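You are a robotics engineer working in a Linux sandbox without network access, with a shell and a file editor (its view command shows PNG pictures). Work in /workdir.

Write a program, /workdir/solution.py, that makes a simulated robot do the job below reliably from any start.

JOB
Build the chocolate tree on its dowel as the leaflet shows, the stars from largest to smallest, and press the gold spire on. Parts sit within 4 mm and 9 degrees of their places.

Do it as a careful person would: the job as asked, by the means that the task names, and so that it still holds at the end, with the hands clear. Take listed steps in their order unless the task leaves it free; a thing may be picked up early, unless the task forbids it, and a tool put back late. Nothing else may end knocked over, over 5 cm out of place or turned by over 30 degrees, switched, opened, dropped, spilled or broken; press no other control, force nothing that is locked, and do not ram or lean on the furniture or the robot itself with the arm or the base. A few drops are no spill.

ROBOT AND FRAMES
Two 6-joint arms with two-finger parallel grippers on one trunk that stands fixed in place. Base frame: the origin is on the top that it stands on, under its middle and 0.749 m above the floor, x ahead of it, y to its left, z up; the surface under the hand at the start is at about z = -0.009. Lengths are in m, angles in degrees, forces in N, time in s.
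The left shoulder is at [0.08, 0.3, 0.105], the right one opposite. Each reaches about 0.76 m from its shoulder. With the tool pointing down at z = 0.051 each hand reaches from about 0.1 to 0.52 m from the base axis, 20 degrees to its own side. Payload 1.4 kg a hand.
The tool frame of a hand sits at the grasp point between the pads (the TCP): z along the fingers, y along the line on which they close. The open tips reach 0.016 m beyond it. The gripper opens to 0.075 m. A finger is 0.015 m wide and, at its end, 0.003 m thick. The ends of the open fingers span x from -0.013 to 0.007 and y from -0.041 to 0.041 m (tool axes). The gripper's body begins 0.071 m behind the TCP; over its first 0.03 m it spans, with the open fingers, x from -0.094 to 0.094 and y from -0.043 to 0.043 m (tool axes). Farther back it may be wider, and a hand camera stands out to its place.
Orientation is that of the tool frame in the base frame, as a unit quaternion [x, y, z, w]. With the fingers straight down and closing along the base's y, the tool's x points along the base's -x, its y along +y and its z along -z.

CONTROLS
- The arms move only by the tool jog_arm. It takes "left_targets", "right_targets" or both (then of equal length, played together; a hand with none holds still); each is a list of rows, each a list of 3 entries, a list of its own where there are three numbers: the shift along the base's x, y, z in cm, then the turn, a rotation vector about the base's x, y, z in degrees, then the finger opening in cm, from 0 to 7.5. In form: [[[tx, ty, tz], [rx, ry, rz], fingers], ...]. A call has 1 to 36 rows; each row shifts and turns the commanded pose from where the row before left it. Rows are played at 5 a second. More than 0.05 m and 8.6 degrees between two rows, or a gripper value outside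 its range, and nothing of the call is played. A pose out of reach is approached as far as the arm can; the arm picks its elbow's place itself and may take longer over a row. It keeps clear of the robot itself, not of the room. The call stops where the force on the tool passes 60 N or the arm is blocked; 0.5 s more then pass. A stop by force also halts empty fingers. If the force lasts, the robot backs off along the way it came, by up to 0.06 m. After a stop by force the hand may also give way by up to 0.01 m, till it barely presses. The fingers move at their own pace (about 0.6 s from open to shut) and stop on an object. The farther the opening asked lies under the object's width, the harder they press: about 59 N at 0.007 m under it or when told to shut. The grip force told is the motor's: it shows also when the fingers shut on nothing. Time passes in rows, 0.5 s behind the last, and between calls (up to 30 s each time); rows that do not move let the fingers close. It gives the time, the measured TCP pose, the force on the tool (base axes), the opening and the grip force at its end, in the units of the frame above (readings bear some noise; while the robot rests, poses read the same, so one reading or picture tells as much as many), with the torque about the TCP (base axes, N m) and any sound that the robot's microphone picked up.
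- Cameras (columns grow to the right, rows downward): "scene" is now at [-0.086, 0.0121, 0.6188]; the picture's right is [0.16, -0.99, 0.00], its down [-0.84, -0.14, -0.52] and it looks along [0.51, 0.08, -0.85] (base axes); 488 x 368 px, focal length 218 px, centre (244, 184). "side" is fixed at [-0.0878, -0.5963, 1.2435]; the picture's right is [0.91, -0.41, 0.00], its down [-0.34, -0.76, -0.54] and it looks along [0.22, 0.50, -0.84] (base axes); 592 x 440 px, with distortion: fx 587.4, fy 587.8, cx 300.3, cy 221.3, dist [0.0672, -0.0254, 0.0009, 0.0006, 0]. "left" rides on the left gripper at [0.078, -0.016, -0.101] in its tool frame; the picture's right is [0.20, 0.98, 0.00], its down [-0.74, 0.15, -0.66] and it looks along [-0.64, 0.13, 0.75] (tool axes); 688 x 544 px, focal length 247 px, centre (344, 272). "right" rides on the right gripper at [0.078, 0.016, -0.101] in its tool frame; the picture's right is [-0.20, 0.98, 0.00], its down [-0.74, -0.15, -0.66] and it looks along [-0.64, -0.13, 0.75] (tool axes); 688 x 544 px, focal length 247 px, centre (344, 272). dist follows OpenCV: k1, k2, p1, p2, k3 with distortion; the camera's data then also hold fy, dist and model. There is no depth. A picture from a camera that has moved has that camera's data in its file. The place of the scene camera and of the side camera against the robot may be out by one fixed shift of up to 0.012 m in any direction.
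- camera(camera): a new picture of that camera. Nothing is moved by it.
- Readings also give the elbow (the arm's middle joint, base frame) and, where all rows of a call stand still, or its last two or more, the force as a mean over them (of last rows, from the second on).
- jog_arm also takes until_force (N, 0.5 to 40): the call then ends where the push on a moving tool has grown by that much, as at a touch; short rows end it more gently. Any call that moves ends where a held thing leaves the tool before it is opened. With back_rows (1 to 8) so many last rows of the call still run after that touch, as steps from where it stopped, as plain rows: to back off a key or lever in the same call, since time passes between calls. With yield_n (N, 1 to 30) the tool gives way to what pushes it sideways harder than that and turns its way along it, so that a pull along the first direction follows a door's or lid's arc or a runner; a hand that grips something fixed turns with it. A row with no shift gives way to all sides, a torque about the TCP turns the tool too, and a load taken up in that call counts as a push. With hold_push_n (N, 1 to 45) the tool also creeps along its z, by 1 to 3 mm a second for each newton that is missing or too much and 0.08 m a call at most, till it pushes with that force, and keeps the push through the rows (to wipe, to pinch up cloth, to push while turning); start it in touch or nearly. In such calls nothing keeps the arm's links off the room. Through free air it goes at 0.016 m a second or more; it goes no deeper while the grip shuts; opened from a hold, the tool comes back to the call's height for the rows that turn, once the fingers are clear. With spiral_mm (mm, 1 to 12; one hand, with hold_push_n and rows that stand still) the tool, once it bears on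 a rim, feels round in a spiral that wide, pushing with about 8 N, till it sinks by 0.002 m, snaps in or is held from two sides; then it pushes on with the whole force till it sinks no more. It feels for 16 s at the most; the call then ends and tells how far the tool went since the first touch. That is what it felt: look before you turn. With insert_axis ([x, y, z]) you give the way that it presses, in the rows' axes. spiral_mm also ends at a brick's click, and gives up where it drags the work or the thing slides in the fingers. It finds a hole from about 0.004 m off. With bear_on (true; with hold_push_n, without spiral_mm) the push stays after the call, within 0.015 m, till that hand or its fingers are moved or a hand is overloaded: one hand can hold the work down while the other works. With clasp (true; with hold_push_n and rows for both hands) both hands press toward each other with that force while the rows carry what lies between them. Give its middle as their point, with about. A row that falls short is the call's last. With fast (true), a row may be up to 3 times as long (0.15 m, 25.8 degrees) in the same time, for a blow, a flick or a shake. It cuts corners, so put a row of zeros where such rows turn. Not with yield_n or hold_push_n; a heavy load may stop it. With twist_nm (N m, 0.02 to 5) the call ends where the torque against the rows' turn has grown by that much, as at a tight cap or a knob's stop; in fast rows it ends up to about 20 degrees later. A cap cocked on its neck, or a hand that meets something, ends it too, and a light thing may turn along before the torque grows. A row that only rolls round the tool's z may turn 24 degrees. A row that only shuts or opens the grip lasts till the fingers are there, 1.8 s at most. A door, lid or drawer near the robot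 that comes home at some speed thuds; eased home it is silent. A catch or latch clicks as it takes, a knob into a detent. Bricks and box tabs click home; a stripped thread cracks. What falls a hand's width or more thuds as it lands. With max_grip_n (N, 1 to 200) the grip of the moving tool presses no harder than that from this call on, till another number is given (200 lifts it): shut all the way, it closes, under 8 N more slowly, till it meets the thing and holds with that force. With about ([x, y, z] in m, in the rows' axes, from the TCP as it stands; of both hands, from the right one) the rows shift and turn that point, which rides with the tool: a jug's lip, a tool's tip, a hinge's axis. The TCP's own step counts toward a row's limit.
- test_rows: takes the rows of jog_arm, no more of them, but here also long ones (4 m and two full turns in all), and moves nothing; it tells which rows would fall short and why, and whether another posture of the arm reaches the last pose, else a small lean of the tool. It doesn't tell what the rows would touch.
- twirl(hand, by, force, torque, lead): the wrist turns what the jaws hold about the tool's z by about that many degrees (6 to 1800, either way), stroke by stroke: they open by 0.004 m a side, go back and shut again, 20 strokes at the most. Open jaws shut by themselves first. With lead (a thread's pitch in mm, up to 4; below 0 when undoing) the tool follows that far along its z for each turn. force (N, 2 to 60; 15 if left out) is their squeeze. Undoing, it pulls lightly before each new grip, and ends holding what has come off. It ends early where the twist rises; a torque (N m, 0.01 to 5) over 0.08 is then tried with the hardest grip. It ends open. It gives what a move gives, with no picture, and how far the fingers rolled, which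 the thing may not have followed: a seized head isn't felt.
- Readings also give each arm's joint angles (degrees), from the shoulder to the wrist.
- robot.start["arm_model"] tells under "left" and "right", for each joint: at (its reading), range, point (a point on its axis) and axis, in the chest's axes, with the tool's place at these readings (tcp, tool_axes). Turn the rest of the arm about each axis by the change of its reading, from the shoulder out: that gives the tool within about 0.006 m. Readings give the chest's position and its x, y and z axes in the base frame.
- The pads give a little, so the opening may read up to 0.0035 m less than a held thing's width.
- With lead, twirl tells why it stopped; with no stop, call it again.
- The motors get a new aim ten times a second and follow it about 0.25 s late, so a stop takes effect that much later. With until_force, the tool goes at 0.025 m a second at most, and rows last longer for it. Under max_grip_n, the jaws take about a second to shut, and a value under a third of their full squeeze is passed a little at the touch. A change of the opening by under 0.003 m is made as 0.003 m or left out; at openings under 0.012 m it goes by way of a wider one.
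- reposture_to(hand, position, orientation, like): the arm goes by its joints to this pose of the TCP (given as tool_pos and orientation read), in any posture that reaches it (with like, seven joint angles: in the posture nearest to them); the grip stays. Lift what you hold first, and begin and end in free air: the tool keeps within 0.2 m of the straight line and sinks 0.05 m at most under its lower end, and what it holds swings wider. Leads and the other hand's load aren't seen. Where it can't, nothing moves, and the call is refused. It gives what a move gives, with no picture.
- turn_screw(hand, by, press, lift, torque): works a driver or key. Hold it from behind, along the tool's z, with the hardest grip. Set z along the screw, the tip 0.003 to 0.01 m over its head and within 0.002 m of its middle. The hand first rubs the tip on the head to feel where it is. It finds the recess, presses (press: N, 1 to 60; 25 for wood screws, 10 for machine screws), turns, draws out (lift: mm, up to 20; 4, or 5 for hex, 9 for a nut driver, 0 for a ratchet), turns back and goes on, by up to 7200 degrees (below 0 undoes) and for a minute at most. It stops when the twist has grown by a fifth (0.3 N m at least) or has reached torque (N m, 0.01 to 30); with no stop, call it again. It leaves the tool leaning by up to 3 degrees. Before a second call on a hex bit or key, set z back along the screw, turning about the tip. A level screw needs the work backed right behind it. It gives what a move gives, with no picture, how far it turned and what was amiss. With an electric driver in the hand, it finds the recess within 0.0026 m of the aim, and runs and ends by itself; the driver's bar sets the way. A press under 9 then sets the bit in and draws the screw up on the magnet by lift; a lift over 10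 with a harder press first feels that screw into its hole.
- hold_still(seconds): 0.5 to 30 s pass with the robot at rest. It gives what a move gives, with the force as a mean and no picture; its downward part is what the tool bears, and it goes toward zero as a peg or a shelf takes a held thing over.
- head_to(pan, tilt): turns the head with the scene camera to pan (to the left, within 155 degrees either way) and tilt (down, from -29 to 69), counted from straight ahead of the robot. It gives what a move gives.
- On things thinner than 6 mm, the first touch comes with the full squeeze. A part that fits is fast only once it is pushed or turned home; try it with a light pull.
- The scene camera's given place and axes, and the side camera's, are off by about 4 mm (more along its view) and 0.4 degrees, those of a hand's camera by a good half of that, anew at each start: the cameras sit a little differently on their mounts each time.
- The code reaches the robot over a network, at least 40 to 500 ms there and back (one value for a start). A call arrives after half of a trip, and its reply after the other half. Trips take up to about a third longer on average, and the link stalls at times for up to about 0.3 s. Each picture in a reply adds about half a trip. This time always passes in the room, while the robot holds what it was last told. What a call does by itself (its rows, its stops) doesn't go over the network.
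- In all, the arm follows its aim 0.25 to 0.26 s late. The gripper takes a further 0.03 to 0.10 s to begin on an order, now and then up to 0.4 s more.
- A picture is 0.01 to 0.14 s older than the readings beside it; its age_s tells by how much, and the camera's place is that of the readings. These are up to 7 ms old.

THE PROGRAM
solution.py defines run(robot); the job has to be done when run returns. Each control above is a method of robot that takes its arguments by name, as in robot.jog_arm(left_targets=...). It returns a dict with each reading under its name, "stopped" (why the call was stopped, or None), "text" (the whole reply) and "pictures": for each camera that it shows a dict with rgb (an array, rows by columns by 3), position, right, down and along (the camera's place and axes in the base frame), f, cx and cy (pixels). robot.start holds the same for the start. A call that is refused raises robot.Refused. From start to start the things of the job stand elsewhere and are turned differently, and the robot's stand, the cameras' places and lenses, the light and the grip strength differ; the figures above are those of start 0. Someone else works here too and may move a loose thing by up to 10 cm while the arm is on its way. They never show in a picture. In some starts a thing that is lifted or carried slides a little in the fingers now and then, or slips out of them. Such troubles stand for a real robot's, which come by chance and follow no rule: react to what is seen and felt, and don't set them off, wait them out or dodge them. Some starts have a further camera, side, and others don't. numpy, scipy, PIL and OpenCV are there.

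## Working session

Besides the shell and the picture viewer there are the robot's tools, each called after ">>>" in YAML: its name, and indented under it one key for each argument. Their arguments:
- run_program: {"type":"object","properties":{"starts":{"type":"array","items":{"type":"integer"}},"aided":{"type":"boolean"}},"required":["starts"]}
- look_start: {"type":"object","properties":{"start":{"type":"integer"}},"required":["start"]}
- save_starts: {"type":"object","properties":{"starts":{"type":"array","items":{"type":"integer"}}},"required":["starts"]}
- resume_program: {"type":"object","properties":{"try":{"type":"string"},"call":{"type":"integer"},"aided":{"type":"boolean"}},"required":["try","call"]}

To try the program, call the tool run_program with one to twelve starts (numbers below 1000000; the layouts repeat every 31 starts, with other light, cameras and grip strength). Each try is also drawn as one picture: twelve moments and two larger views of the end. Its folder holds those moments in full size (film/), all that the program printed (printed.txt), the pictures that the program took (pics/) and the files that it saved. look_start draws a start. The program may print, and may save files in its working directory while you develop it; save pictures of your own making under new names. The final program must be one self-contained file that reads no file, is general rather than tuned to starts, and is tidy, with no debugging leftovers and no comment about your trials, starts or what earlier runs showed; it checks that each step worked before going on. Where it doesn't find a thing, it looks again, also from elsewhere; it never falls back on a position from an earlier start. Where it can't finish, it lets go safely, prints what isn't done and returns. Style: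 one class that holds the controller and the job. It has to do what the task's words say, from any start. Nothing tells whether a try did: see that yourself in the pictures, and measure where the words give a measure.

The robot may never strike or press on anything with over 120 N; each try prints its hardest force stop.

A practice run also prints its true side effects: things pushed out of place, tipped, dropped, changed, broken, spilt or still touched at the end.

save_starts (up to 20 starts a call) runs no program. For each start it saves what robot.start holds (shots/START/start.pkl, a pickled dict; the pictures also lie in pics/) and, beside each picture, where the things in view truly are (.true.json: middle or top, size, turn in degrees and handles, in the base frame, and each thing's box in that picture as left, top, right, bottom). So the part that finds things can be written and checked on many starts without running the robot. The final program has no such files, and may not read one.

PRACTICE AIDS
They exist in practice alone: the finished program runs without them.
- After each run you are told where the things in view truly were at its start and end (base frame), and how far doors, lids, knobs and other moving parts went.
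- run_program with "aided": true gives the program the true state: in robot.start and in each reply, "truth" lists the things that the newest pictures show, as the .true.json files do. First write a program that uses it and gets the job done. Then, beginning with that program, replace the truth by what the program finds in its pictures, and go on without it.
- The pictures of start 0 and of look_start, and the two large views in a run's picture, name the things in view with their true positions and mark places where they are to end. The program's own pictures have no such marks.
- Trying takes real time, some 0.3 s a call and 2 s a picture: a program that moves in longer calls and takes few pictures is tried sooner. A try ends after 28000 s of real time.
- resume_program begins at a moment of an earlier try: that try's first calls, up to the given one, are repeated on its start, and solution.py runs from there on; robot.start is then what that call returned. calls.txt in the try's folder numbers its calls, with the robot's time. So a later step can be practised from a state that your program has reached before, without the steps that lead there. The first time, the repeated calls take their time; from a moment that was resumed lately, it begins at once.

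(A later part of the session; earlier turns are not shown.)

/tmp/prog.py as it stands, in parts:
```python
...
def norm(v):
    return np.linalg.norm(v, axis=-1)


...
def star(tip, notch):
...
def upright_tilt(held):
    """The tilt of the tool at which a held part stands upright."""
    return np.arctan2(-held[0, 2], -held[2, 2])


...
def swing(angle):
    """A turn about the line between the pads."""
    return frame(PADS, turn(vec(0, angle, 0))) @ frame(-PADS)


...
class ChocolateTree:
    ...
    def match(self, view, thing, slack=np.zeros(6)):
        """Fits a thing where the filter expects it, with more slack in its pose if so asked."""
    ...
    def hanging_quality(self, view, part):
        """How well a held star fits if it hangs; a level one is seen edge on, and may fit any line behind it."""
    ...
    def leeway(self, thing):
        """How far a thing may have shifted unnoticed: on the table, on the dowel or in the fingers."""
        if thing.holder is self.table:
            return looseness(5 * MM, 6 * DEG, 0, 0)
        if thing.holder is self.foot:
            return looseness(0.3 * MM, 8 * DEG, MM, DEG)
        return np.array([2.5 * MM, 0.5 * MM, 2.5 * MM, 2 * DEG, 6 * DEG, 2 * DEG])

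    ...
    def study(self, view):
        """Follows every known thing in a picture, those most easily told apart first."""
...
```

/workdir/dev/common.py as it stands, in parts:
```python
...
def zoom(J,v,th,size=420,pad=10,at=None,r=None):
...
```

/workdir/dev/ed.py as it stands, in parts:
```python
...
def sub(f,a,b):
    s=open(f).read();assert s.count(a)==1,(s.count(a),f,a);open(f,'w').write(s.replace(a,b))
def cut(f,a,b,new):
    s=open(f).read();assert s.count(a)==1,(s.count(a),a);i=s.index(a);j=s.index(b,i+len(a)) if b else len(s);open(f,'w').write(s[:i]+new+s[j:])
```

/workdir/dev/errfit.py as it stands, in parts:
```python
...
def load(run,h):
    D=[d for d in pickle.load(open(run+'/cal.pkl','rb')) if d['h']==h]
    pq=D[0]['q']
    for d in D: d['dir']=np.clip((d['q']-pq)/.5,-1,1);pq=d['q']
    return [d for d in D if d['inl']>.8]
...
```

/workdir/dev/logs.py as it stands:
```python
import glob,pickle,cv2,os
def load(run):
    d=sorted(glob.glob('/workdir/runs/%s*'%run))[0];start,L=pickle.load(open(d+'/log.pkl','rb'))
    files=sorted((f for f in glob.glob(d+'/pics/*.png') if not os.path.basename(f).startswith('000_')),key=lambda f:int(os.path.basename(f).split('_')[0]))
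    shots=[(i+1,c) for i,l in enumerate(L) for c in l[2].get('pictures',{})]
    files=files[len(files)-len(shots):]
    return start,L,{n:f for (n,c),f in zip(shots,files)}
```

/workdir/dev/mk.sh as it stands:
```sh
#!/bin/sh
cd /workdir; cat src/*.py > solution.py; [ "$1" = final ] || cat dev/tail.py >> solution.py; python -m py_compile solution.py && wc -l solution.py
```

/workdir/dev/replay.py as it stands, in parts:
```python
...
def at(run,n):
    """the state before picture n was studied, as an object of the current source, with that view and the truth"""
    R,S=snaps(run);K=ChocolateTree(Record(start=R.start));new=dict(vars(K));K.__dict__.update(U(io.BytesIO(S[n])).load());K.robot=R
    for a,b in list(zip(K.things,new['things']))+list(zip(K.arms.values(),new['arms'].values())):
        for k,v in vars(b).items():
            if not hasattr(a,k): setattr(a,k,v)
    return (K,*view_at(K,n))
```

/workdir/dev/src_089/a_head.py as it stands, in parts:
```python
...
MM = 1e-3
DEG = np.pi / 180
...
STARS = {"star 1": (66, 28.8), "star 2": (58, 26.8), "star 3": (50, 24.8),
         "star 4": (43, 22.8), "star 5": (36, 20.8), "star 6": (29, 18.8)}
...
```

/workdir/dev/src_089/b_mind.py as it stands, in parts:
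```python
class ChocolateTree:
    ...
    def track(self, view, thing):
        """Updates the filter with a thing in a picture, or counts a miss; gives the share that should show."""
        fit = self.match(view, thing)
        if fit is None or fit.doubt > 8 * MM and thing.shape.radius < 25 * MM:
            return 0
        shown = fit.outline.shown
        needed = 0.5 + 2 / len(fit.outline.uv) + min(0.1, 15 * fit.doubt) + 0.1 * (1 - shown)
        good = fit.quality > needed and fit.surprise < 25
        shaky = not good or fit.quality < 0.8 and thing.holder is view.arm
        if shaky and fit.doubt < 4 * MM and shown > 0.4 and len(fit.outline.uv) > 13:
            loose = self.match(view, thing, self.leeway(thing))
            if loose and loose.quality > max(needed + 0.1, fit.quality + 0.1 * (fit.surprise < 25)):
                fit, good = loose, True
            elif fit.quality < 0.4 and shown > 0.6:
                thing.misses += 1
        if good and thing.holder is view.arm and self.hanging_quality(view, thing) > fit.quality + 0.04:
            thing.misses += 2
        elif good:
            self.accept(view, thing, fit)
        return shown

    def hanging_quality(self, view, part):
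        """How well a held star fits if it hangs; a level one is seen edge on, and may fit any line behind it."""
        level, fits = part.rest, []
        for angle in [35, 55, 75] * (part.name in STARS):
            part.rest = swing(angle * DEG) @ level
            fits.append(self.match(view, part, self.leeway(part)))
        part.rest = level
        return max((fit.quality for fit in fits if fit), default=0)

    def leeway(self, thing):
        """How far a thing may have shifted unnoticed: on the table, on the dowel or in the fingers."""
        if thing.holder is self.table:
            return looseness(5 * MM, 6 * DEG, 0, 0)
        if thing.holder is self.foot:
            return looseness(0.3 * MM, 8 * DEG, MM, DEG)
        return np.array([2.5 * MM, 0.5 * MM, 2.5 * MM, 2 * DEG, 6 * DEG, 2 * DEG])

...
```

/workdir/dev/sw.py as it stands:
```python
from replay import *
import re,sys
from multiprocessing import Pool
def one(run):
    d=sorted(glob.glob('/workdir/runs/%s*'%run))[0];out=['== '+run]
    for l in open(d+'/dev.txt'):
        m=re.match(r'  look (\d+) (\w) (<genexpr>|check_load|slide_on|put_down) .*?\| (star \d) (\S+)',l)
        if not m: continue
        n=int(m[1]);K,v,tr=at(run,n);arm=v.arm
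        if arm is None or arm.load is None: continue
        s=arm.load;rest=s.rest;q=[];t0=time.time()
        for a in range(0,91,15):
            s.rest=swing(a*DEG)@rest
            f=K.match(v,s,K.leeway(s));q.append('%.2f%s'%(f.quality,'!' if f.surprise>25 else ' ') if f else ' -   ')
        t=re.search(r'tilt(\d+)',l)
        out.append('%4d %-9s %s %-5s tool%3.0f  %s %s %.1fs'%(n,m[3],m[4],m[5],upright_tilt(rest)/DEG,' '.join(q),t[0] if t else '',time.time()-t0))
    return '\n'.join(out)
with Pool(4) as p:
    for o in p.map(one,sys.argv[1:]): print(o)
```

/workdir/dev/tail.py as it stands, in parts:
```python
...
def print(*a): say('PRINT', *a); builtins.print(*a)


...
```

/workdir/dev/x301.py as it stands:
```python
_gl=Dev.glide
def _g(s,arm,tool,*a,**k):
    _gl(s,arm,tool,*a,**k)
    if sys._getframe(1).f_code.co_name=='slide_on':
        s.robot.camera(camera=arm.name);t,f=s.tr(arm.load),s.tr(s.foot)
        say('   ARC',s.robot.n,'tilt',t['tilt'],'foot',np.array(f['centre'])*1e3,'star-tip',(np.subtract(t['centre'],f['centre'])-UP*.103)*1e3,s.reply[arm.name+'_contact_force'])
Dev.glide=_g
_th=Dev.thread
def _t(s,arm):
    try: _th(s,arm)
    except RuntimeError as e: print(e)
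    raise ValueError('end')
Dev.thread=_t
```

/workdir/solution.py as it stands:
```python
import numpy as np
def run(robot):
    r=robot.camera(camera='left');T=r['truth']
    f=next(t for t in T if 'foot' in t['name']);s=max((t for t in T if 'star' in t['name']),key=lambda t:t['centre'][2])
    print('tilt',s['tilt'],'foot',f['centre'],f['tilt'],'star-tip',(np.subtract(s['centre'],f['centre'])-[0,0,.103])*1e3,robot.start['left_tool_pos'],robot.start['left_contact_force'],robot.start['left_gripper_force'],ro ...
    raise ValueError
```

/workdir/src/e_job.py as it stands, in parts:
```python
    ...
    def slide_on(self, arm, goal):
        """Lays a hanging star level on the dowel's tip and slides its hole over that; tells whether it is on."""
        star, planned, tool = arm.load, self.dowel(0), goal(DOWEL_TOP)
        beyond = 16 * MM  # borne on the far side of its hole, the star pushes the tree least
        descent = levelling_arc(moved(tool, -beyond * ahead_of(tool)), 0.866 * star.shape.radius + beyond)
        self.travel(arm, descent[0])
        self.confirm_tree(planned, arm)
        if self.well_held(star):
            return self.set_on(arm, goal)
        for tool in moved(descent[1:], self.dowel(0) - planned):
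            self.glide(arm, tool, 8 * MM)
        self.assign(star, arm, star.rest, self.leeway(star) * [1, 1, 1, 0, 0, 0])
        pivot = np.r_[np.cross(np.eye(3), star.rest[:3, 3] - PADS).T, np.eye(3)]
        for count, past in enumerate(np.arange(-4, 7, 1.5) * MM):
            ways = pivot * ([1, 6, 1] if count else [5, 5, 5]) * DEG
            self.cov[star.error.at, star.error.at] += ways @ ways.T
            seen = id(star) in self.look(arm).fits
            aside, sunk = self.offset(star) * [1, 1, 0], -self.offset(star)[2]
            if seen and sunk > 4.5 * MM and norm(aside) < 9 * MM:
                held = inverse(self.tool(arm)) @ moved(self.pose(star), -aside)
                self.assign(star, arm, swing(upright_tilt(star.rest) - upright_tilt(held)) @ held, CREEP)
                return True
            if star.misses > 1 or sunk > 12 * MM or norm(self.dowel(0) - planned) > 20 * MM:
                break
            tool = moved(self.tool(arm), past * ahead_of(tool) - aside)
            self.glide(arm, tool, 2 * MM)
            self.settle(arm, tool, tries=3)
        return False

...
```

```bash
cd /workdir/dev; python sw.py 091 090; cat > /tmp/v.py <<'EOF'
import sys;sys.path.insert(0,'/workdir/dev')
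from replay import *
ims=[]
for run,n in (('091',4),('091',7),('090',4),('090',19),('090',32),('090',47)):
    K,v,tr=at(run,n);s=v.arm.load;f=K.match(v,s);print(run,n,'misses',s.misses,f and (f.quality,f.surprise,f.doubt,f.outline.shown),K.hanging_quality(v,s),upright_tilt(s.rest)/DEG)
    K.study(v);ims.append(zoom(K,v,s,500,40))
cv2.imwrite('/workdir/v/a1.png',np.vstack([np.hstack(ims[:3]),np.hstack(ims[3:])]))
EOF
python /tmp/v.py
```

```text
== 091
   4 slide_on  star 1 q0.69 tool 40  0.69! 0.23  0.16  0.17  0.16  0.60  0.60! tilt80 0.8s
  10 <genexpr> star 1 MISS  tool 40  0.62  0.42  0.61  0.62  0.20  0.20  0.22  tilt18 0.6s
== 090
   4 slide_on  star 2 MISS  tool 45  0.63  0.30  0.20  0.88  0.88  0.88! 0.14  tilt51 0.4s
  19 slide_on  star 2 MISS  tool 45  0.76  0.54  0.42! 0.23  0.24  0.20  0.19  tilt1 0.4s
  25 slide_on  star 2 MISS  tool 45  0.83  0.61  0.43  0.24! 0.19  0.17  0.18  tilt0 0.6s
  29 slide_on  star 2 MISS  tool 45  0.83  0.69  0.31  0.24  0.18  0.17  0.22  tilt1 0.4s
  32 slide_on  star 2 MISS  tool 45  0.69  0.62  0.61  0.24  0.15  0.21  0.17  tilt1 0.3s
  38 slide_on  star 2 MISS  tool 45  0.58  0.60  0.36  0.21  0.22  0.26  0.22  tilt3 0.3s
  41 slide_on  star 2 q0.65 tool 45  0.76  0.58  0.27  0.22  0.21  0.21  0.21  tilt3 0.3s
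  47 slide_on  star 2 q0.86 tool 45  0.85  0.85  0.23  0.24  0.16  0.21  0.14  tilt12 0.3s
091 4 misses 3 (np.float64(0.2414653084109942), np.float64(2.7032163663640247), np.float64(0.001732161206500674), 0.6819571865443425) 0.6009092997133249 39.78043171185976
091 7 misses 0 (np.float64(0.5686824854672596), np.float64(5.537465620867268), np.float64(0.005942143225043731), 0.6097560975609756) 0.7589633921118742 39.78043171185976
090 4 misses 3 (np.float64(0.30553745303804236), np.float64(27.181052326268862), np.float64(0.0016366350852295407), 0.7062937062937062) 0.8839800441308139 44.969903212803416
090 19 misses 0 (np.float64(0.7279528059275545), np.float64(0.37952039897335804), np.float64(0.0050627935034146055), 0.7127659574468085) 0.3143954477417864 44.969903212803416
090 32 misses 0 (np.float64(0.6952080643841227), np.float64(1.714334709129448), np.float64(0.008440357389411382), 0.7122302158273381) 0.2314390525530837 44.969903212803416
090 47 misses 0 (np.float64(0.8515961973569828), np.float64(20.203230204501917), np.float64(0.004055452819375754), 0.779874213836478) 0.7325651756546075 44.969903212803416
```

View /workdir/v/a1.png

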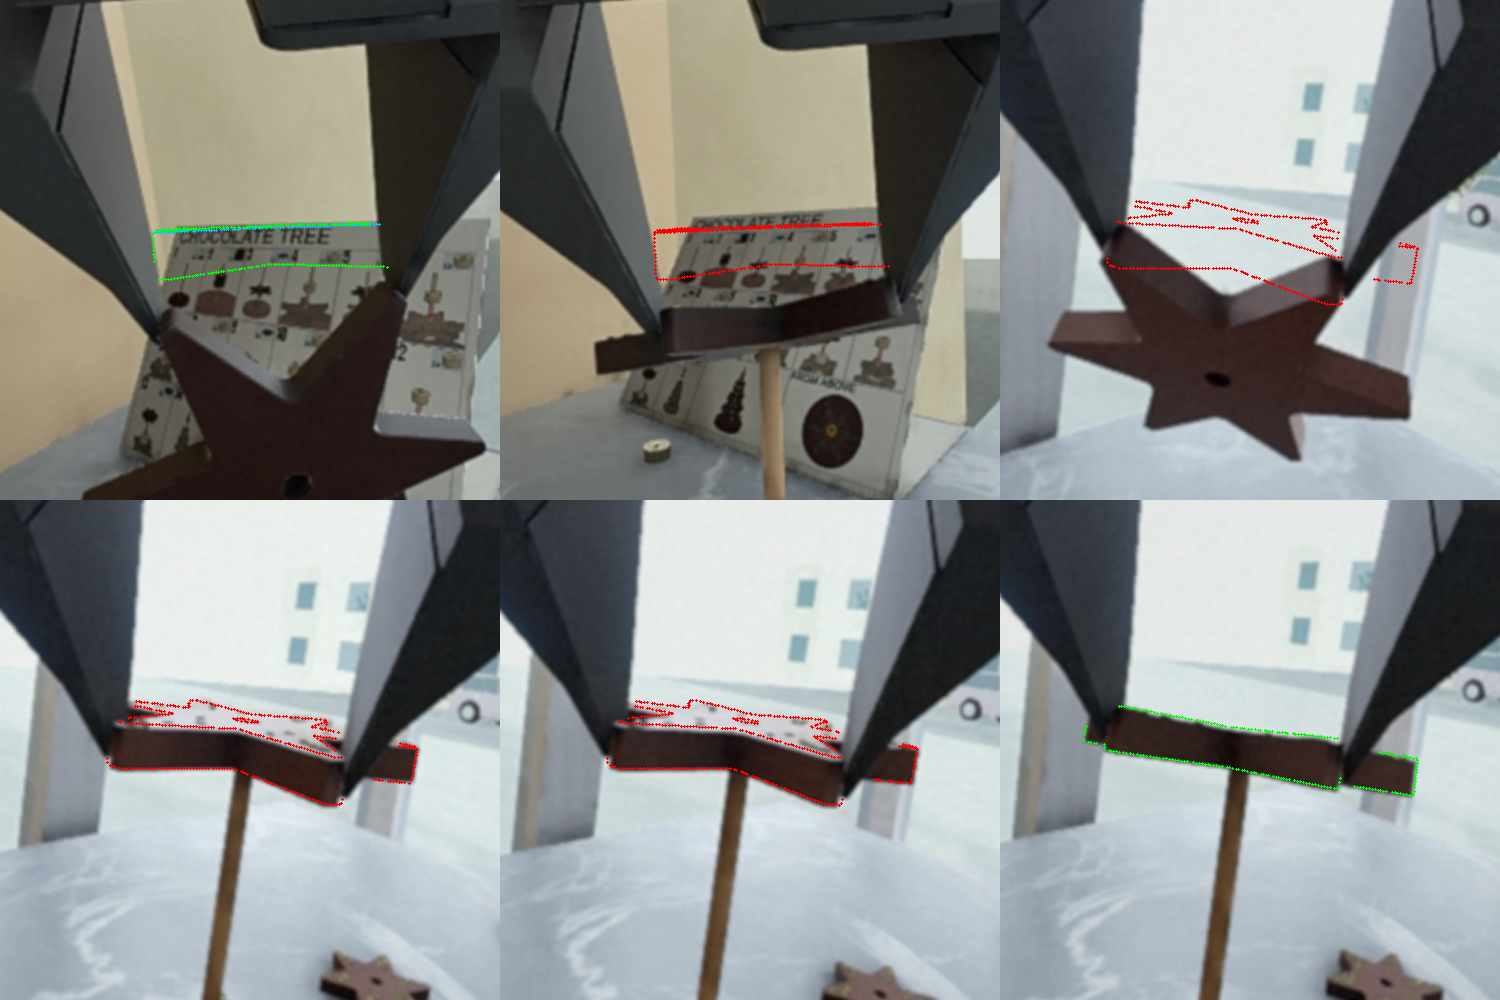

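```bash
cd /workdir/dev; cat > /tmp/v.py <<'EOF'
import sys;sys.path.insert(0,'/workdir/dev')
from replay import *
for run,n in (('091',4),('090',19),('090',25),('090',32)):
    K,v,tr=at(run,n);s=v.arm.load;m=K.match
    def mm(view,th,slack=np.zeros(6)):
        f=m(view,th,slack)
        if th is s: print('   match',slack.any(),f and np.array((f.quality,f.surprise,f.doubt*1e3,f.outline.shown,len(f.outline.uv))),f and f.step/[MM,MM,MM,DEG,DEG,DEG])
        return f
    K.match=mm;print(run,n);K.study(v);print(id(s) in v.fits,s.misses)
EOF
python /tmp/v.py; grep -n -A62 "^def fit_outline" ../src/a_head.py; grep -n -A22 "^def sweep" ../src/a_head.py
```

```text
091 4
   match False [  0.259   2.221   1.731   0.674 219.   ] [ 0.037  0.653  1.029  1.094 -0.441  0.323]
   match True [  0.693  30.692   5.777   0.64  201.   ] [-0.287  1.248 11.757  5.813 -6.916  2.338]
   match True [  0.18    5.644   5.132   0.976 322.   ] [-0.492 -2.001 -2.905 -5.582  0.004 -3.693]
   match True [  0.177   3.557   4.177   0.991 340.   ] [ 0.394 -1.648 -2.033 -8.618 -1.23  -0.576]
   match True [  0.601  21.672   3.482   0.963 360.   ] [ 1.684 -9.089 -2.446  7.282  1.959  3.204]
True 0
090 19
   match False [  0.523   4.612   5.086   0.726 199.   ] [ 1.162  1.06  -5.465  9.183  4.041  0.817]
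False 0
090 25
   match False [  0.496   2.788   6.41    0.745 207.   ] [-0.779 -0.282 -4.602  8.778  3.63  -1.926]
False 0
090 32
   match False [  0.442   1.017   8.459   0.73  200.   ] [-0.356 -1.471 -6.209  1.282  7.016 -1.475]
False 0
463:def fit_outline(view, shape, pose, spread, step, hidden=None):
464-    """Refines a step from a pose on the edges; gives what they tell of it, and how well they fit."""
465-    for reach in (3.5, 2.5, 2.0, 1.5):
466-        outline = trace(view, shape, pose @ to_pose(step), hidden)
467-        if len(outline.uv) < 8:
468-            return None
469-        way, contrast, brighter = nearest_edges(view, outline.uv, outline.normals, reach)
470-        found = outline.uv + outline.normals * way[:, None]
471-        clean = np.clip(agreement(view.fine_field, found[None], outline.normals)[0] / 0.7, 0, 1)
472-        # Light blooms into the dark. What is left of such errors is shared by all the edges.
473-        way = way + 0.22 * brighter + 0.1 * outline.outward
474-        shared = np.c_[0.12 * outline.normals, 0.15 * outline.outward, 0.2 * brighter]
475-        slopes, target, miss = np.c_[outline.slopes, shared], way + outline.slopes @ step, way
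476-        for scale in (0.8 * reach, 0.5 * reach, 0.4 * reach):
477-            weight = outline.weight * clean * np.minimum(contrast / 10, 1) / (1 + (miss / scale) ** 2) ** 2
478-            weighted = slopes.T * weight / 0.5 ** 2
479-            both, pulls = weighted @ slopes, weighted @ target
480-            loose = np.linalg.inv(both[6:, 6:] + np.eye(4))
481-            info = both[:6, :6] - both[:6, 6:] @ loose @ both[6:, :6]
482-            pull = pulls[:6] - both[:6, 6:] @ loose @ pulls[6:]
483-            lever = np.linalg.solve(np.eye(6) + info @ spread, pull)
484-            step = spread @ lever
485-            miss = target - slopes @ np.r_[step, loose @ (pulls[6:] - both[6:, :6] @ step)]
486-    quality = np.average(clean * (contrast > 0) * np.exp(-(miss / 0.9) ** 4), weights=outline.weight ** 1.5)
487-    return Record(step=step, info=info, pull=pull, surprise=lever @ step, quality=quality + shape.shine,
488-                  outline=outline, miss=miss, weight=weight)
489-
490-
491-def rank_poses(view, shape, poses, eye):
492-    """How well a shape, seen as from an eye in its frame, lies on a picture's edges at many poses."""
493-    place, run, _ = shape_edges(shape, eye)
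494-    length = np.cumsum(norm(run) * ~screened(shape.pieces, place, eye, -0.25 * MM))
495-    some = np.searchsorted(length, (np.arange(100) + 0.5) / 100 * length[-1])
496-    scores = []
497-    for batch in np.array_split(poses, len(poses) // 4000 + 1):
498-        uv = pixels(view, apply(batch, place[some]))
499-        u, v = np.moveaxis(pixels(view, apply(batch, place[some] + run[some])) - uv, -1, 0)
500-        doubled = np.stack([v * v - u * u, -2 * u * v], -1) / (u * u + v * v + 1e-9)[..., None]
501-        scores.append((sample(view.wide_field, uv) * doubled).sum(-1).mean(-1))
502-    return np.concatenate(scores)
503-
504-
505-def tint_map(view, uv, valid):
506-    """For a grid on the table: how much lighter, redder and yellower each cell is than the top."""
507-    logs = np.log(sample(view.image, uv) + 8)
508-    sparse, known = logs[::8, ::8], valid[::8, ::8]
509-    sparse = np.where(known[..., None], sparse, np.median(sparse[known], 0))
510-    plain = cv2.resize(ndimage.median_filter(sparse, (15, 15, 1)), valid.shape[::-1])
511-    r, g, b = np.moveaxis(logs - plain, -1, 0)
512-    return np.dstack([(r + g + b) / 3, r - g, g - b])
513-
514-
515-def blobs(tint, valid):
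516-    """The middles (row, column) and inner radii, in cells, of patches that aren't bare table."""
517-    light, red, yellow = np.moveaxis(cv2.GaussianBlur(tint, (0, 0), 1.0), -1, 0)
518-    warm = red + yellow
519-    found = []
520-    for mask in (yellow - red > 0.3, (light < -0.3) | (warm > 0.2), (warm > 0.07) & (light > -0.2),
521-                 (light > 0.13) & (warm > 0.02)):
522-        mask = cv2.morphologyEx((mask & valid).astype(np.uint8), cv2.MORPH_CLOSE, np.ones((3, 3)))
523-        mask = ndimage.binary_fill_holes(mask).astype(np.uint8)
524-        depth = cv2.GaussianBlur(cv2.distanceTransform(mask, cv2.DIST_L2, 5), (0, 0), 1.0)
525-        peaks = np.argwhere((depth > 2.8) & (depth >= ndimage.maximum_filter(depth, 9)) & valid)
440:def sweep(view, outline, pose, spread, rng, most=8000):
441-    """The step from a pose, within its spread, that lays an outline best on the picture's edges."""
442-    values, vectors = np.linalg.eigh(spread)
443-    root = vectors * np.sqrt(np.maximum(values, 0))
444-    _, sizes, ways = np.linalg.svd(outline.slopes @ root / len(outline.uv) ** 0.5, full_matrices=False)
445-    ways, sizes = ways[sizes > 0.5] @ root.T, sizes[sizes > 0.5]
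446-    if not len(sizes):
447-        return np.zeros(6)
448-    some = slice(None, None, len(outline.uv) // 70 + 1)
449-    weight = outline.weight[some] / outline.weight[some].sum()
450-    count = int(min(most, np.prod(1 + 4 * sizes)))
451-    tries = rng.uniform(-3.3, 3.3, (count, len(sizes)))
452-    tries[0] = 0
453-    for field, scatter in ((view.wide_field, 2.0), (view.field, 0.8), (view.field, None)):
454-        uv = pixels(view, apply(pose @ to_pose(tries @ ways), outline.place[some]))
455-        score = agreement(field, uv, outline.normals[some]) @ weight - 0.006 * (tries ** 2).sum(1)
456-        best = tries[np.argsort(-score)[:max(4, count // 100)]]
457-        if scatter:
458-            near = np.repeat(best, 15, 0)
459-            tries = np.vstack([best, near + rng.normal(size=near.shape) * np.minimum(scatter / sizes, 0.7)])
460-    return best[0] @ ways
461-
462-
```

```bash
cd /workdir/dev; nproc; cat > sw2.py <<'EOF'
from replay import *
import re,sys
from multiprocessing import Pool
def one(d):
    run=os.path.basename(d);out=[]
    for l in open(d+'/dev.txt'):
        m=re.match(r'  look (\d+) (\w) (\S+) .*?\| (star \d) (\S+)',l)
        if not m: continue
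        n=int(m[1])
        try: K,v,tr=at(run,n)
        except Exception as e: continue
        arm=v.arm
        if arm is None or arm.load is None or arm.load.name not in STARS: continue
        s=arm.load;rest=s.rest;q=[]
        for a in (0,35,55,75,90):
            s.rest=swing(a*DEG)@rest
            f=K.match(v,s,K.leeway(s));q.append(f.quality if f else 0)
        out.append((run,n,m[3],s.name,m[5],q))
    return out
with Pool(4) as p: R=sum(p.map(one,sorted(glob.glob('/workdir/runs/078*')+glob.glob('/workdir/runs/080*'))),[])
pickle.dump(R,open('/tmp/sw2.pkl','wb'))
Q=np.array([r[-1] for r in R]);print(len(R));print(np.percentile(Q,[1,10,50,90,95],axis=0))
for r in R:
    if max(r[-1][2:])>0.38 or r[4]=='MISS': print(r[:-1],np.array(r[-1]))
EOF
OMP_NUM_THREADS=1 python sw2.py
```

```text
2
468
[[0.261 0.157 0.128 0.112 0.097]
 [0.71  0.19  0.162 0.145 0.139]
 [0.824 0.256 0.205 0.193 0.182]
 [0.909 0.405 0.268 0.246 0.23 ]
 [0.927 0.474 0.308 0.266 0.254]]
('078_start227', 130, '<genexpr>', 'star 1', 'MISS') [0.277 0.773 0.204 0.171 0.141]
('078_start227', 164, '<genexpr>', 'star 1', 'MISS') [0.233 0.851 0.241 0.181 0.157]
('078_start227', 168, 'draw_on', 'star 1', 'MISS') [0.331 0.226 0.166 0.779 0.787]
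('078_start227', 289, '<genexpr>', 'star 2', 'MISS') [0.246 0.853 0.295 0.201 0.175]
('078_start227', 321, '<genexpr>', 'star 2', 'MISS') [0.283 0.725 0.245 0.192 0.201]
('078_start227', 324, 'draw_on', 'star 2', 'MISS') [0.306 0.213 0.802 0.79  0.5  ]
('078_start283', 163, '<genexpr>', 'star 1', 'MISS') [0.265 0.776 0.19  0.212 0.173]
('078_start283', 214, '<genexpr>', 'star 1', 'MISS') [0.32  0.298 0.216 0.211 0.187]
('078_start290', 710, '<genexpr>', 'star 5', 'MISS') [0.706 0.474 0.238 0.121 0.137]
('078_start290', 753, '<genexpr>', 'star 5', 'MISS') [0.522 0.303 0.21  0.208 0.131]
('078_start296', 806, 'set_on', 'star 6', 'q0.94') [0.924 0.417 0.411 0.256 0.252]
('078_start296', 832, 'entered', 'star 6', 'q0.91') [0.877 0.35  0.388 0.28  0.322]
('080_start301', 296, '<genexpr>', 'star 2', 'MISS') [0.308 0.745 0.194 0.166 0.162]
('080_start301', 340, '<genexpr>', 'star 2', 'MISS') [0.342 0.817 0.2   0.201 0.182]
('080_start301', 344, 'draw_on', 'star 2', 'q0.72') [0.712 0.891 0.884 0.896 0.194]
('080_start301', 347, 'set_on', 'star 2', 'MISS') [0.68  0.863 0.868 0.188 0.223]
('080_start301', 350, '<genexpr>', 'star 2', 'MISS') [0.705 0.862 0.862 0.177 0.182]
('080_start301', 356, 'draw_on', 'star 2', 'q0.76') [0.757 0.192 0.878 0.88  0.182]
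('080_start301', 368, 'set_on', 'star 2', 'q0.73') [0.727 0.571 0.875 0.872 0.245]
('080_start301', 371, '<genexpr>', 'star 2', 'q0.72') [0.715 0.266 0.867 0.866 0.223]
('080_start301', 378, 'set_on', 'star 2', 'MISS') [0.567 0.172 0.858 0.85  0.242]
('080_start301', 384, 'draw_on', 'star 2', 'q0.72') [0.673 0.178 0.872 0.872 0.204]
('080_start301', 387, 'set_on', 'star 2', 'q0.65') [0.704 0.33  0.839 0.839 0.322]
('080_start301', 402, 'set_on', 'star 2', 'MISS') [0.588 0.215 0.833 0.83  0.83 ]
('080_start301', 405, '<genexpr>', 'star 2', 'MISS') [0.665 0.224 0.831 0.828 0.17 ]
('080_start301', 411, 'draw_on', 'star 2', 'q0.68') [0.651 0.321 0.843 0.847 0.848]
('080_start301', 414, 'set_on', 'star 2', 'MISS') [0.589 0.178 0.822 0.821 0.822]
('080_start301', 506, '<genexpr>', 'star 2', 'MISS') [0.235 0.7   0.229 0.187 0.202]
('080_start301', 509, 'put_down', 'star 2', 'MISS') [0.202 0.893 0.874 0.201 0.158]
('080_start301', 597, '<genexpr>', 'star 2', 'MISS') [0.252 0.774 0.257 0.157 0.183]
('080_start301', 600, 'put_down', 'star 2', 'MISS') [0.291 0.307 0.882 0.173 0.159]
```

```bash
cd /workdir/dev; cat > e19.py <<'EOF'
from ed import *
sub(B,'''        if good and thing.holder is view.arm and self.hanging_quality(view, thing) > fit.quality + 0.04:
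''','''        if thing.holder is view.arm and thing.name in STARS and self.seen_hanging(view, thing, fit.quality):
''')
cut(B,'    def hanging_quality(','    def leeway(','''    def seen_hanging(self, view, star, level_quality):
        """Whether a held star fits as a hanging one; a level one is seen edge on, and may fit any line behind it."""
        level, hanging = star.rest, False
        for angle, needed in ((35, max(level_quality + 0.04, 0.65)), (55, 0.52), (75, 0.52)):
            star.rest = swing(angle * DEG) @ level
            fit = self.match(view, star, self.leeway(star))
            hanging |= fit is not None and fit.quality > needed
        star.rest = level
        return hanging

''')
EOF
cat ed.py; python e19.py; grep -n -B6 -A16 "def seen_hanging" ../src/b_mind.py; python res.py 078_start227 164 x301.py
```

```text
A,B,C,D,E=['/workdir/src/'+n for n in('a_head.py','b_mind.py','c_move.py','d_plan.py','e_job.py')]
def sub(f,a,b):
    s=open(f).read();assert s.count(a)==1,(s.count(a),f,a);open(f,'w').write(s.replace(a,b))
def cut(f,a,b,new):
    s=open(f).read();assert s.count(a)==1,(s.count(a),a);i=s.index(a);j=s.index(b,i+len(a)) if b else len(s);open(f,'w').write(s[:i]+new+s[j:])
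249-        if thing.holder is view.arm and thing.name in STARS and self.seen_hanging(view, thing, fit.quality):
250-            thing.misses += 2
251-        elif good:
252-            self.accept(view, thing, fit)
253-        return shown
254-
255:    def seen_hanging(self, view, star, level_quality):
256-        """Whether a held star fits as a hanging one; a level one is seen edge on, and may fit any line behind it."""
257-        level, hanging = star.rest, False
258-        for angle, needed in ((35, max(level_quality + 0.04, 0.65)), (55, 0.52), (75, 0.52)):
259-            star.rest = swing(angle * DEG) @ level
260-            fit = self.match(view, star, self.leeway(star))
261-            hanging |= fit is not None and fit.quality > needed
262-        star.rest = level
263-        return hanging
264-
265-    def leeway(self, thing):
266-        """How far a thing may have shifted unnoticed: on the table, on the dowel or in the fingers."""
267-        if thing.holder is self.table:
268-            return looseness(5 * MM, 6 * DEG, 0, 0)
269-        if thing.holder is self.foot:
270-            return looseness(0.3 * MM, 8 * DEG, MM, DEG)
271-        return np.array([2.5 * MM, 0.5 * MM, 2.5 * MM, 2 * DEG, 6 * DEG, 2 * DEG])
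```

>>> resume_program:
  try: "078_start227"
  call: 164
  aided: true

```text
start 227: the program ran to its end; ended at 308 s after 58 calls; force stops 0; side effects: tr star0 is still touched; picture: runs/092_start227/film.png
truly, at the start (base frame, m): marble tree foot middle [0.331, -0.218, 0.094], turned -97.0 degrees; chocolate trunk middle [0.42, 0.149, 0.004], turned -50.0 degrees; chocolate star middle [0.229, -0.629, -0.003], turned 15.0 degrees; white chocolate ring middle [0.144, -0.009, -0.002], turned 158.0 degrees; chocolate star middle [0.136, -0.125, -0.003], turned 146.0 degrees; white chocolate ring middle [0.35, -0.348, -0.002], turned 3.0 degrees; chocolate star middle [0.279, 0.145, -0.003], turned -87.0 degrees; white chocolate ring middle [0.274, -0.442, -0.002], turned -172.0 degrees; chocolate star middle [0.366, -0.431, -0.003], turned -18.0 degrees; white chocolate ring middle [0.484, -0.263, -0.002], turned -126.0 degrees; chocolate star middle [0.378, -0.061, -0.003], turned -152.0 degrees; white chocolate ring middle [0.531, 0.077, -0.002], turned 1.0 degrees; chocolate star middle [0.116, -0.436, -0.003], turned -90.0 degrees; gold spire middle [0.564, -0.343, 0.005], turned 105.0 degrees; chocolate tree leaflet middle [0.678, 0.019, 0.124], turned -96.0 degrees
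truly, at the end (base frame, m): marble tree foot middle [0.331, -0.218, 0.094], turned -97.0 degrees; chocolate trunk middle [0.331, -0.218, 0.028], turned -99.0 degrees; chocolate star middle [0.328, -0.22, 0.205], turned 134.0 degrees; white chocolate ring middle [0.144, -0.009, -0.002], turned 158.0 degrees; chocolate star middle [0.136, -0.125, -0.003], turned 146.0 degrees; white chocolate ring middle [0.35, -0.348, -0.002], turned 3.0 degrees; chocolate star middle [0.279, 0.145, -0.003], turned -87.0 degrees; white chocolate ring middle [0.274, -0.442, -0.002], turned -172.0 degrees; chocolate star middle [0.366, -0.431, -0.003], turned -18.0 degrees; white chocolate ring middle [0.484, -0.263, -0.002], turned -126.0 degrees; chocolate star middle [0.378, -0.061, -0.003], turned -152.0 degrees; white chocolate ring middle [0.531, 0.077, -0.002], turned 1.0 degrees; gold spire middle [0.564, -0.343, 0.005], turned 105.0 degrees
the star 1 didn't go onto the dowel
Traceback (most recent call last):
  File "solution.py", line 2252, in run
    J = Dev(spy); J.run()
                  ~~~~~^^
  File "solution.py", line 2148, in run
    self.attempt(self.advance, tries)
    ~~~~~~~~~~~~^^^^^^^^^^^^^^^^^^^^^
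  File "solution.py", line 2107, in attempt
    step(*arguments)
    ~~~~^^^^^^^^^^^^
  File "solution.py", line 2124, in advance
    self.add(ORDER[len(self.stack)])
    ~~~~~~~~^^^^^^^^^^^^^^^^^^^^^^^^
  File "solution.py", line 2089, in add
    self.thread(arm)
    ~~~~~~~~~~~^^^^^
  File "solution.py", line 2283, in _t
    raise ValueError('end')
ValueError: end

stack 1 snapped False calls 56 pics 24 clock 308.0 cpu 6
```

```bash
cd /workdir/dev; cut -c1-220 ../runs/092_start227/dev.txt | head -28; cat > /tmp/v.py <<'EOF'
import sys,re;sys.path.insert(0,'/workdir/dev')
from replay import *
ims=[];run=sys.argv[1]
N=[int(m) for m in re.findall(r'look (\d+) \w slide_on',open(glob.glob('/workdir/runs/%s*/dev.txt'%run)[0]).read())]
for n in (N[:4]+N[-2:]+N*6)[:6]:
    K,v,tr=at(run,n);s=v.arm.load
    K.study(v);ims.append(zoom(K,v,s,500,40))
cv2.imwrite('/workdir/v/a1.png',np.vstack([np.hstack(ims[:3]),np.hstack(ims[3:])]))
EOF
python /tmp/v.py 092
```

```text
  look 4 r slide_on fits 4 known 14 | star 1 MISS [24.2 37.4 50.4] tilt79 yaw-2 | foot q0.93 n13 [-16.1   8.7  -2.3] tilt0 | off [79.2 62.7 83.7] true [39. 34. 31.]
   ARC 6 tilt 79 foot [ 331. -218.   94.] star-tip [ 7. 13. 19.] [3.4, 1.2, 2.9]
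   ARC 8 tilt 74 foot [ 331. -218.   94.] star-tip [ 2.  4. 21.] [1.3, 1.1, 0.0]
   ARC 10 tilt 59 foot [ 331. -218.   94.] star-tip [-3.  1. 20.] [-0.3, 0.9, -2.7]
   ARC 12 tilt 43 foot [ 331. -218.   94.] star-tip [-6. -4. 18.] [3.7, 1.1, 0.6]
   ARC 14 tilt 28 foot [ 331. -218.   94.] star-tip [-12.  -3.  15.] [2.4, 1.0, 3.0]
   ARC 16 tilt 14 foot [ 331. -218.   94.] star-tip [-16.  -7.  12.] [1.9, 1.2, 2.5]
   ARC 18 tilt 3 foot [ 331. -218.   94.] star-tip [-15.  -8.   7.] [1.5, -0.7, 3.4]
  look 19 r slide_on fits 10 known 15 | star 1 q0.75 n224 [-10.9  11.6  -4.2] tilt3 yaw-1 | foot q0.94 n247 [-16.    8.6  -2.3] tilt0 | off [-9.8 -4.8 -0.8] true [-15.  -8.   1.]
   ARC 21 tilt 3 foot [ 331. -218.   94.] star-tip [-10.  -6.   6.] [-1.5, 0.7, -4.2]
  look 24 r slide_on fits 10 known 15 | star 1 q0.72 n223 [-9.2 12.5 -4.5] tilt3 yaw-1 | foot q0.92 n249 [-16.    8.6  -2.3] tilt0 | off [-2.2 -0.8 -1.1] true [-9. -5.  1.]
   ARC 26 tilt 3 foot [ 331. -218.   94.] star-tip [-9. -5.  7.] [-1.3, 0.5, -2.1]
  look 28 r slide_on fits 10 known 15 | star 1 q0.72 n223 [-9.3 12.7 -4.7] tilt3 yaw-1 | foot q0.92 n247 [-16.    8.5  -2.3] tilt0 | off [-1.3 -0.5 -1.4] true [-8. -5.  1.]
   ARC 30 tilt 3 foot [ 331. -218.   94.] star-tip [-8. -5.  6.] [-1.4, 0.9, -2.7]
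  look 31 r slide_on fits 10 known 15 | star 1 q0.69 n223 [-8.8 12.9 -3.8] tilt3 yaw-1 | foot q0.93 n249 [-16.    8.5  -2.3] tilt0 | off [-0.8 -0.3 -1.5] true [-8. -5.  0.]
   ARC 33 tilt 3 foot [ 331. -218.   94.] star-tip [-8. -5.  6.] [-2.1, -0.3, -3.2]
  look 37 r slide_on fits 10 known 15 | star 1 q0.73 n222 [-8.2 12.9 -4.7] tilt3 yaw-1 | foot q0.94 n247 [-16.    8.5  -2.3] tilt0 | off [ 1.8  0.7 -1.4] true [-6. -4.  1.]
   ARC 39 tilt 3 foot [ 331. -218.   94.] star-tip [-6. -4.  7.] [-1.3, -1.1, 0.7]
  look 42 r slide_on fits 10 known 15 | star 1 q0.71 n222 [-8.3 13.6 -4.8] tilt2 yaw-1 | foot q0.93 n252 [-16.    8.5  -2.3] tilt0 | off [ 1.7  1.4 -1.4] true [-6. -4.  1.]
   ARC 44 tilt 2 foot [ 331. -218.   94.] star-tip [-6. -3.  7.] [-2.4, -1.1, -2.9]
  look 46 r slide_on fits 10 known 15 | star 1 q0.73 n220 [-8.2 13.7 -4.8] tilt2 yaw-1 | foot q0.96 n250 [-16.    8.5  -2.3] tilt0 | off [ 2.7  3.5 -1.5] true [-5. -2.  1.]
   ARC 48 tilt 3 foot [ 331. -218.   94.] star-tip [-4. -2.  7.] [-2.1, 0.8, -3.4]
  look 52 r slide_on fits 10 known 15 | star 1 q0.70 n222 [-8.2 13.  -4.8] tilt3 yaw-1 | foot q0.92 n248 [-16.    8.4  -2.3] tilt0 | off [ 4.8  2.9 -1.5] true [-3. -2.  1.]
   ARC 54 tilt 2 foot [ 331. -218.   94.] star-tip [-3. -2.  7.] [1.4, -0.6, 1.9]
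PRINT the star 1 didn't go onto the dowel
Traceback (most recent call last):
  File "solution.py", line 2252, in run
    J = Dev(spy); J.run()
```

View /workdir/v/a1.png

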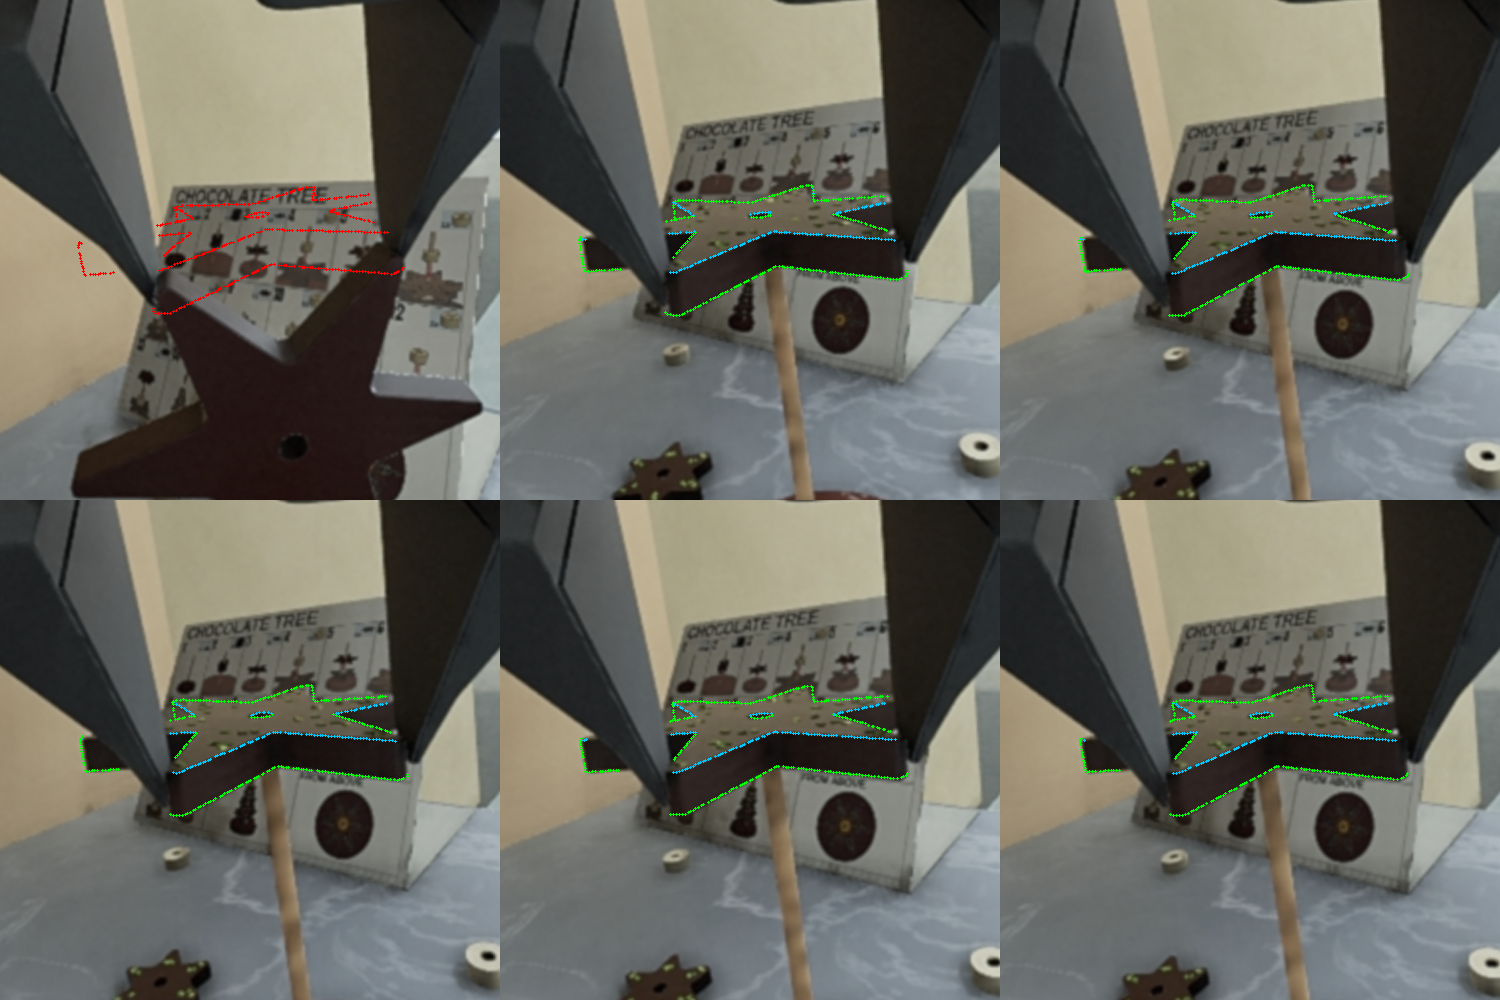

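```bash
cd /workdir/dev; python - <<'EOF'
from ed import *
sub(E,'np.arange(-4, 7, 1.5)','np.arange(-4, 13, 1.5)')
sub(E,'norm(aside) < 9 * MM','norm(aside) < 15 * MM')
EOF
python res.py 078_start227 164 x301.py
```

```text
(no output)
```

>>> resume_program:
  try: "078_start227"
  call: 164
  aided: true

```text
start 227: the program ran to its end; ended at 340 s after 87 calls; force stops 0; side effects: none; picture: runs/093_start227/film.png
truly, at the start (base frame, m): marble tree foot middle [0.331, -0.218, 0.094], turned -97.0 degrees; chocolate trunk middle [0.42, 0.149, 0.004], turned -50.0 degrees; chocolate star middle [0.229, -0.629, -0.003], turned 15.0 degrees; white chocolate ring middle [0.144, -0.009, -0.002], turned 158.0 degrees; chocolate star middle [0.136, -0.125, -0.003], turned 146.0 degrees; white chocolate ring middle [0.35, -0.348, -0.002], turned 3.0 degrees; chocolate star middle [0.279, 0.145, -0.003], turned -87.0 degrees; white chocolate ring middle [0.274, -0.442, -0.002], turned -172.0 degrees; chocolate star middle [0.366, -0.431, -0.003], turned -18.0 degrees; white chocolate ring middle [0.484, -0.263, -0.002], turned -126.0 degrees; chocolate star middle [0.378, -0.061, -0.003], turned -152.0 degrees; white chocolate ring middle [0.531, 0.077, -0.002], turned 1.0 degrees; chocolate star middle [0.116, -0.436, -0.003], turned -90.0 degrees; gold spire middle [0.564, -0.343, 0.005], turned 105.0 degrees; chocolate tree leaflet middle [0.678, 0.019, 0.124], turned -96.0 degrees
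truly, at the end (base frame, m): marble tree foot middle [0.325, -0.219, 0.094], turned -97.0 degrees; chocolate trunk middle [0.324, -0.219, 0.028], turned -99.0 degrees; chocolate star middle [0.324, -0.218, 0.047], turned 139.0 degrees; white chocolate ring middle [0.144, -0.009, -0.002], turned 158.0 degrees; chocolate star middle [0.136, -0.125, -0.003], turned 146.0 degrees; white chocolate ring middle [0.35, -0.348, -0.002], turned 3.0 degrees; chocolate star middle [0.279, 0.145, -0.003], turned -87.0 degrees; white chocolate ring middle [0.274, -0.442, -0.002], turned -172.0 degrees; chocolate star middle [0.366, -0.431, -0.003], turned -18.0 degrees; white chocolate ring middle [0.484, -0.263, -0.002], turned -126.0 degrees; chocolate star middle [0.378, -0.061, -0.003], turned -152.0 degrees; white chocolate ring middle [0.531, 0.077, -0.002], turned 1.0 degrees; chocolate star middle [0.116, -0.436, -0.003], turned -90.0 degrees; gold spire middle [0.564, -0.343, 0.005], turned 105.0 degrees
Traceback (most recent call last):
  File "solution.py", line 2252, in run
    J = Dev(spy); J.run()
                  ~~~~~^^
  File "solution.py", line 2148, in run
    self.attempt(self.advance, tries)
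    ~~~~~~~~~~~~^^^^^^^^^^^^^^^^^^^^^
  File "solution.py", line 2107, in attempt
    step(*arguments)
    ~~~~^^^^^^^^^^^^
  File "solution.py", line 2124, in advance
    self.add(ORDER[len(self.stack)])
    ~~~~~~~~^^^^^^^^^^^^^^^^^^^^^^^^
  File "solution.py", line 2089, in add
    self.thread(arm)
    ~~~~~~~~~~~^^^^^
  File "solution.py", line 2283, in _t
    raise ValueError('end')
ValueError: end

stack 2 snapped False calls 85 pics 30 clock 339.1 cpu 8
```

```bash
cd /workdir/dev; grep -v "^  File\|^    " ../runs/093_start227/dev.txt | cut -c1-220 | tail -n +8 | head -32; sh mk.sh
```

```text
   ARC 18 tilt 3 foot [ 331. -218.   94.] star-tip [-16.  -7.   7.] [-0.9, -0.2, 0.9]
  look 19 r slide_on fits 10 known 15 | star 1 q0.70 n224 [-11.2   9.6  -4.1] tilt3 yaw-2 | foot q0.90 n247 [-16.    8.6  -2.4] tilt0 | off [-11.3  -5.7  -0.6] true [-16.  -7.   1.]
   ARC 21 tilt 3 foot [ 331. -218.   94.] star-tip [-9. -5.  6.] [-1.6, 0.9, -4.0]
  look 24 r slide_on fits 10 known 15 | star 1 q0.71 n222 [-10.5  11.4  -4.5] tilt3 yaw-1 | foot q0.95 n247 [-16.    8.6  -2.4] tilt0 | off [-2.5 -0.8 -1.1] true [-8. -4.  1.]
   ARC 26 tilt 3 foot [ 331. -218.   94.] star-tip [-8. -4.  7.] [-1.2, 0.3, -3.2]
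  look 30 r slide_on fits 10 known 15 | star 1 q0.74 n222 [-10.   12.7  -4.5] tilt3 yaw-1 | foot q0.94 n250 [-16.    8.6  -2.4] tilt0 | off [-1.1 -0.5 -1.1] true [-7. -5.  1.]
   ARC 32 tilt 3 foot [ 331. -218.   94.] star-tip [-7. -5.  7.] [1.3, 0.7, 1.4]
  look 33 r slide_on fits 10 known 15 | star 1 q0.74 n222 [-9.5 13.1 -4.6] tilt3 yaw-1 | foot q0.94 n251 [-15.9   8.5  -2.4] tilt0 | off [-0.6 -0.1 -1.2] true [-7. -5.  1.]
   ARC 35 tilt 3 foot [ 331. -218.   94.] star-tip [-6. -5.  7.] [-2.2, 1.0, -2.8]
  look 36 r slide_on fits 10 known 15 | star 1 q0.74 n223 [-9.2 13.1 -4.7] tilt3 yaw-1 | foot q0.94 n248 [-15.9   8.5  -2.4] tilt0 | off [ 0.7 -0.1 -1.3] true [-6. -5.  1.]
   ARC 38 tilt 3 foot [ 331. -218.   94.] star-tip [-5. -5.  7.] [-1.6, -0.9, -3.2]
  look 42 r slide_on fits 10 known 15 | star 1 q0.72 n221 [-8.2 13.7 -4.9] tilt3 yaw-0 | foot q0.94 n249 [-15.9   8.5  -2.4] tilt0 | off [ 1.7  1.4 -1.5] true [-6. -4.  1.]
   ARC 44 tilt 3 foot [ 331. -218.   94.] star-tip [-6. -3.  7.] [0.8, -1.9, 1.8]
  look 46 r slide_on fits 10 known 15 | star 1 q0.72 n221 [-8.3 13.1 -4.9] tilt3 yaw-0 | foot q0.95 n251 [-15.9   8.5  -2.4] tilt0 | off [ 2.6  2.9 -1.5] true [-5. -2.  1.]
   ARC 48 tilt 3 foot [ 331. -218.   94.] star-tip [-4. -2.  7.] [-1.3, -1.7, 0.1]
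  look 49 r slide_on fits 10 known 15 | star 1 q0.72 n223 [-8.5 13.7 -4.9] tilt3 yaw-1 | foot q0.94 n252 [-15.9   8.5  -2.4] tilt0 | off [ 3.4  3.5 -1.5] true [-4. -2.  1.]
   ARC 51 tilt 2 foot [ 331. -218.   94.] star-tip [-1. -1.  5.] [-0.5, -0.1, -2.7]
  look 55 r slide_on fits 8 known 15 | star 1 q0.64 n224 [-8.3 12.8 -3.9] tilt3 yaw-1 | foot q0.94 n250 [-16.    8.5  -2.4] tilt0 | off [ 7.4  4.3 -3.5] true [ 0.  0. -2.]
   ARC 57 tilt 3 foot [ 331. -218.   94.] star-tip [-1.  0.  5.] [3.8, -2.4, 1.7]
  look 60 r slide_on fits 8 known 15 | star 1 q0.66 n227 [-8.4 13.8 -4.8] tilt2 yaw-0 | foot q0.94 n249 [-16.    8.5  -2.4] tilt0 | off [ 6.4  5.3 -3.4] true [-1.  0. -1.]
   ARC 62 tilt 2 foot [ 331. -218.   94.] star-tip [-1.  1.  5.] [3.9, -1.8, 2.3]
  look 66 r slide_on fits 8 known 15 | star 1 q0.67 n209 [-7.6 14.3 -7.4] tilt10 yaw0 | foot q0.94 n247 [-15.1   8.4  -2.4] tilt0 | off [  6.3   5.1 -14.8] true [  0.   0. -10.]
  look 85 r leave_on_dowel fits 9 known 15 | foot q0.77 n215 [-17.3   7.9  -2.3] tilt0 | star 1 q0.74 n270 [-16.3   7.   -3.1] tilt0 yaw0
Traceback (most recent call last):
ValueError: end

2257 solution.py
```

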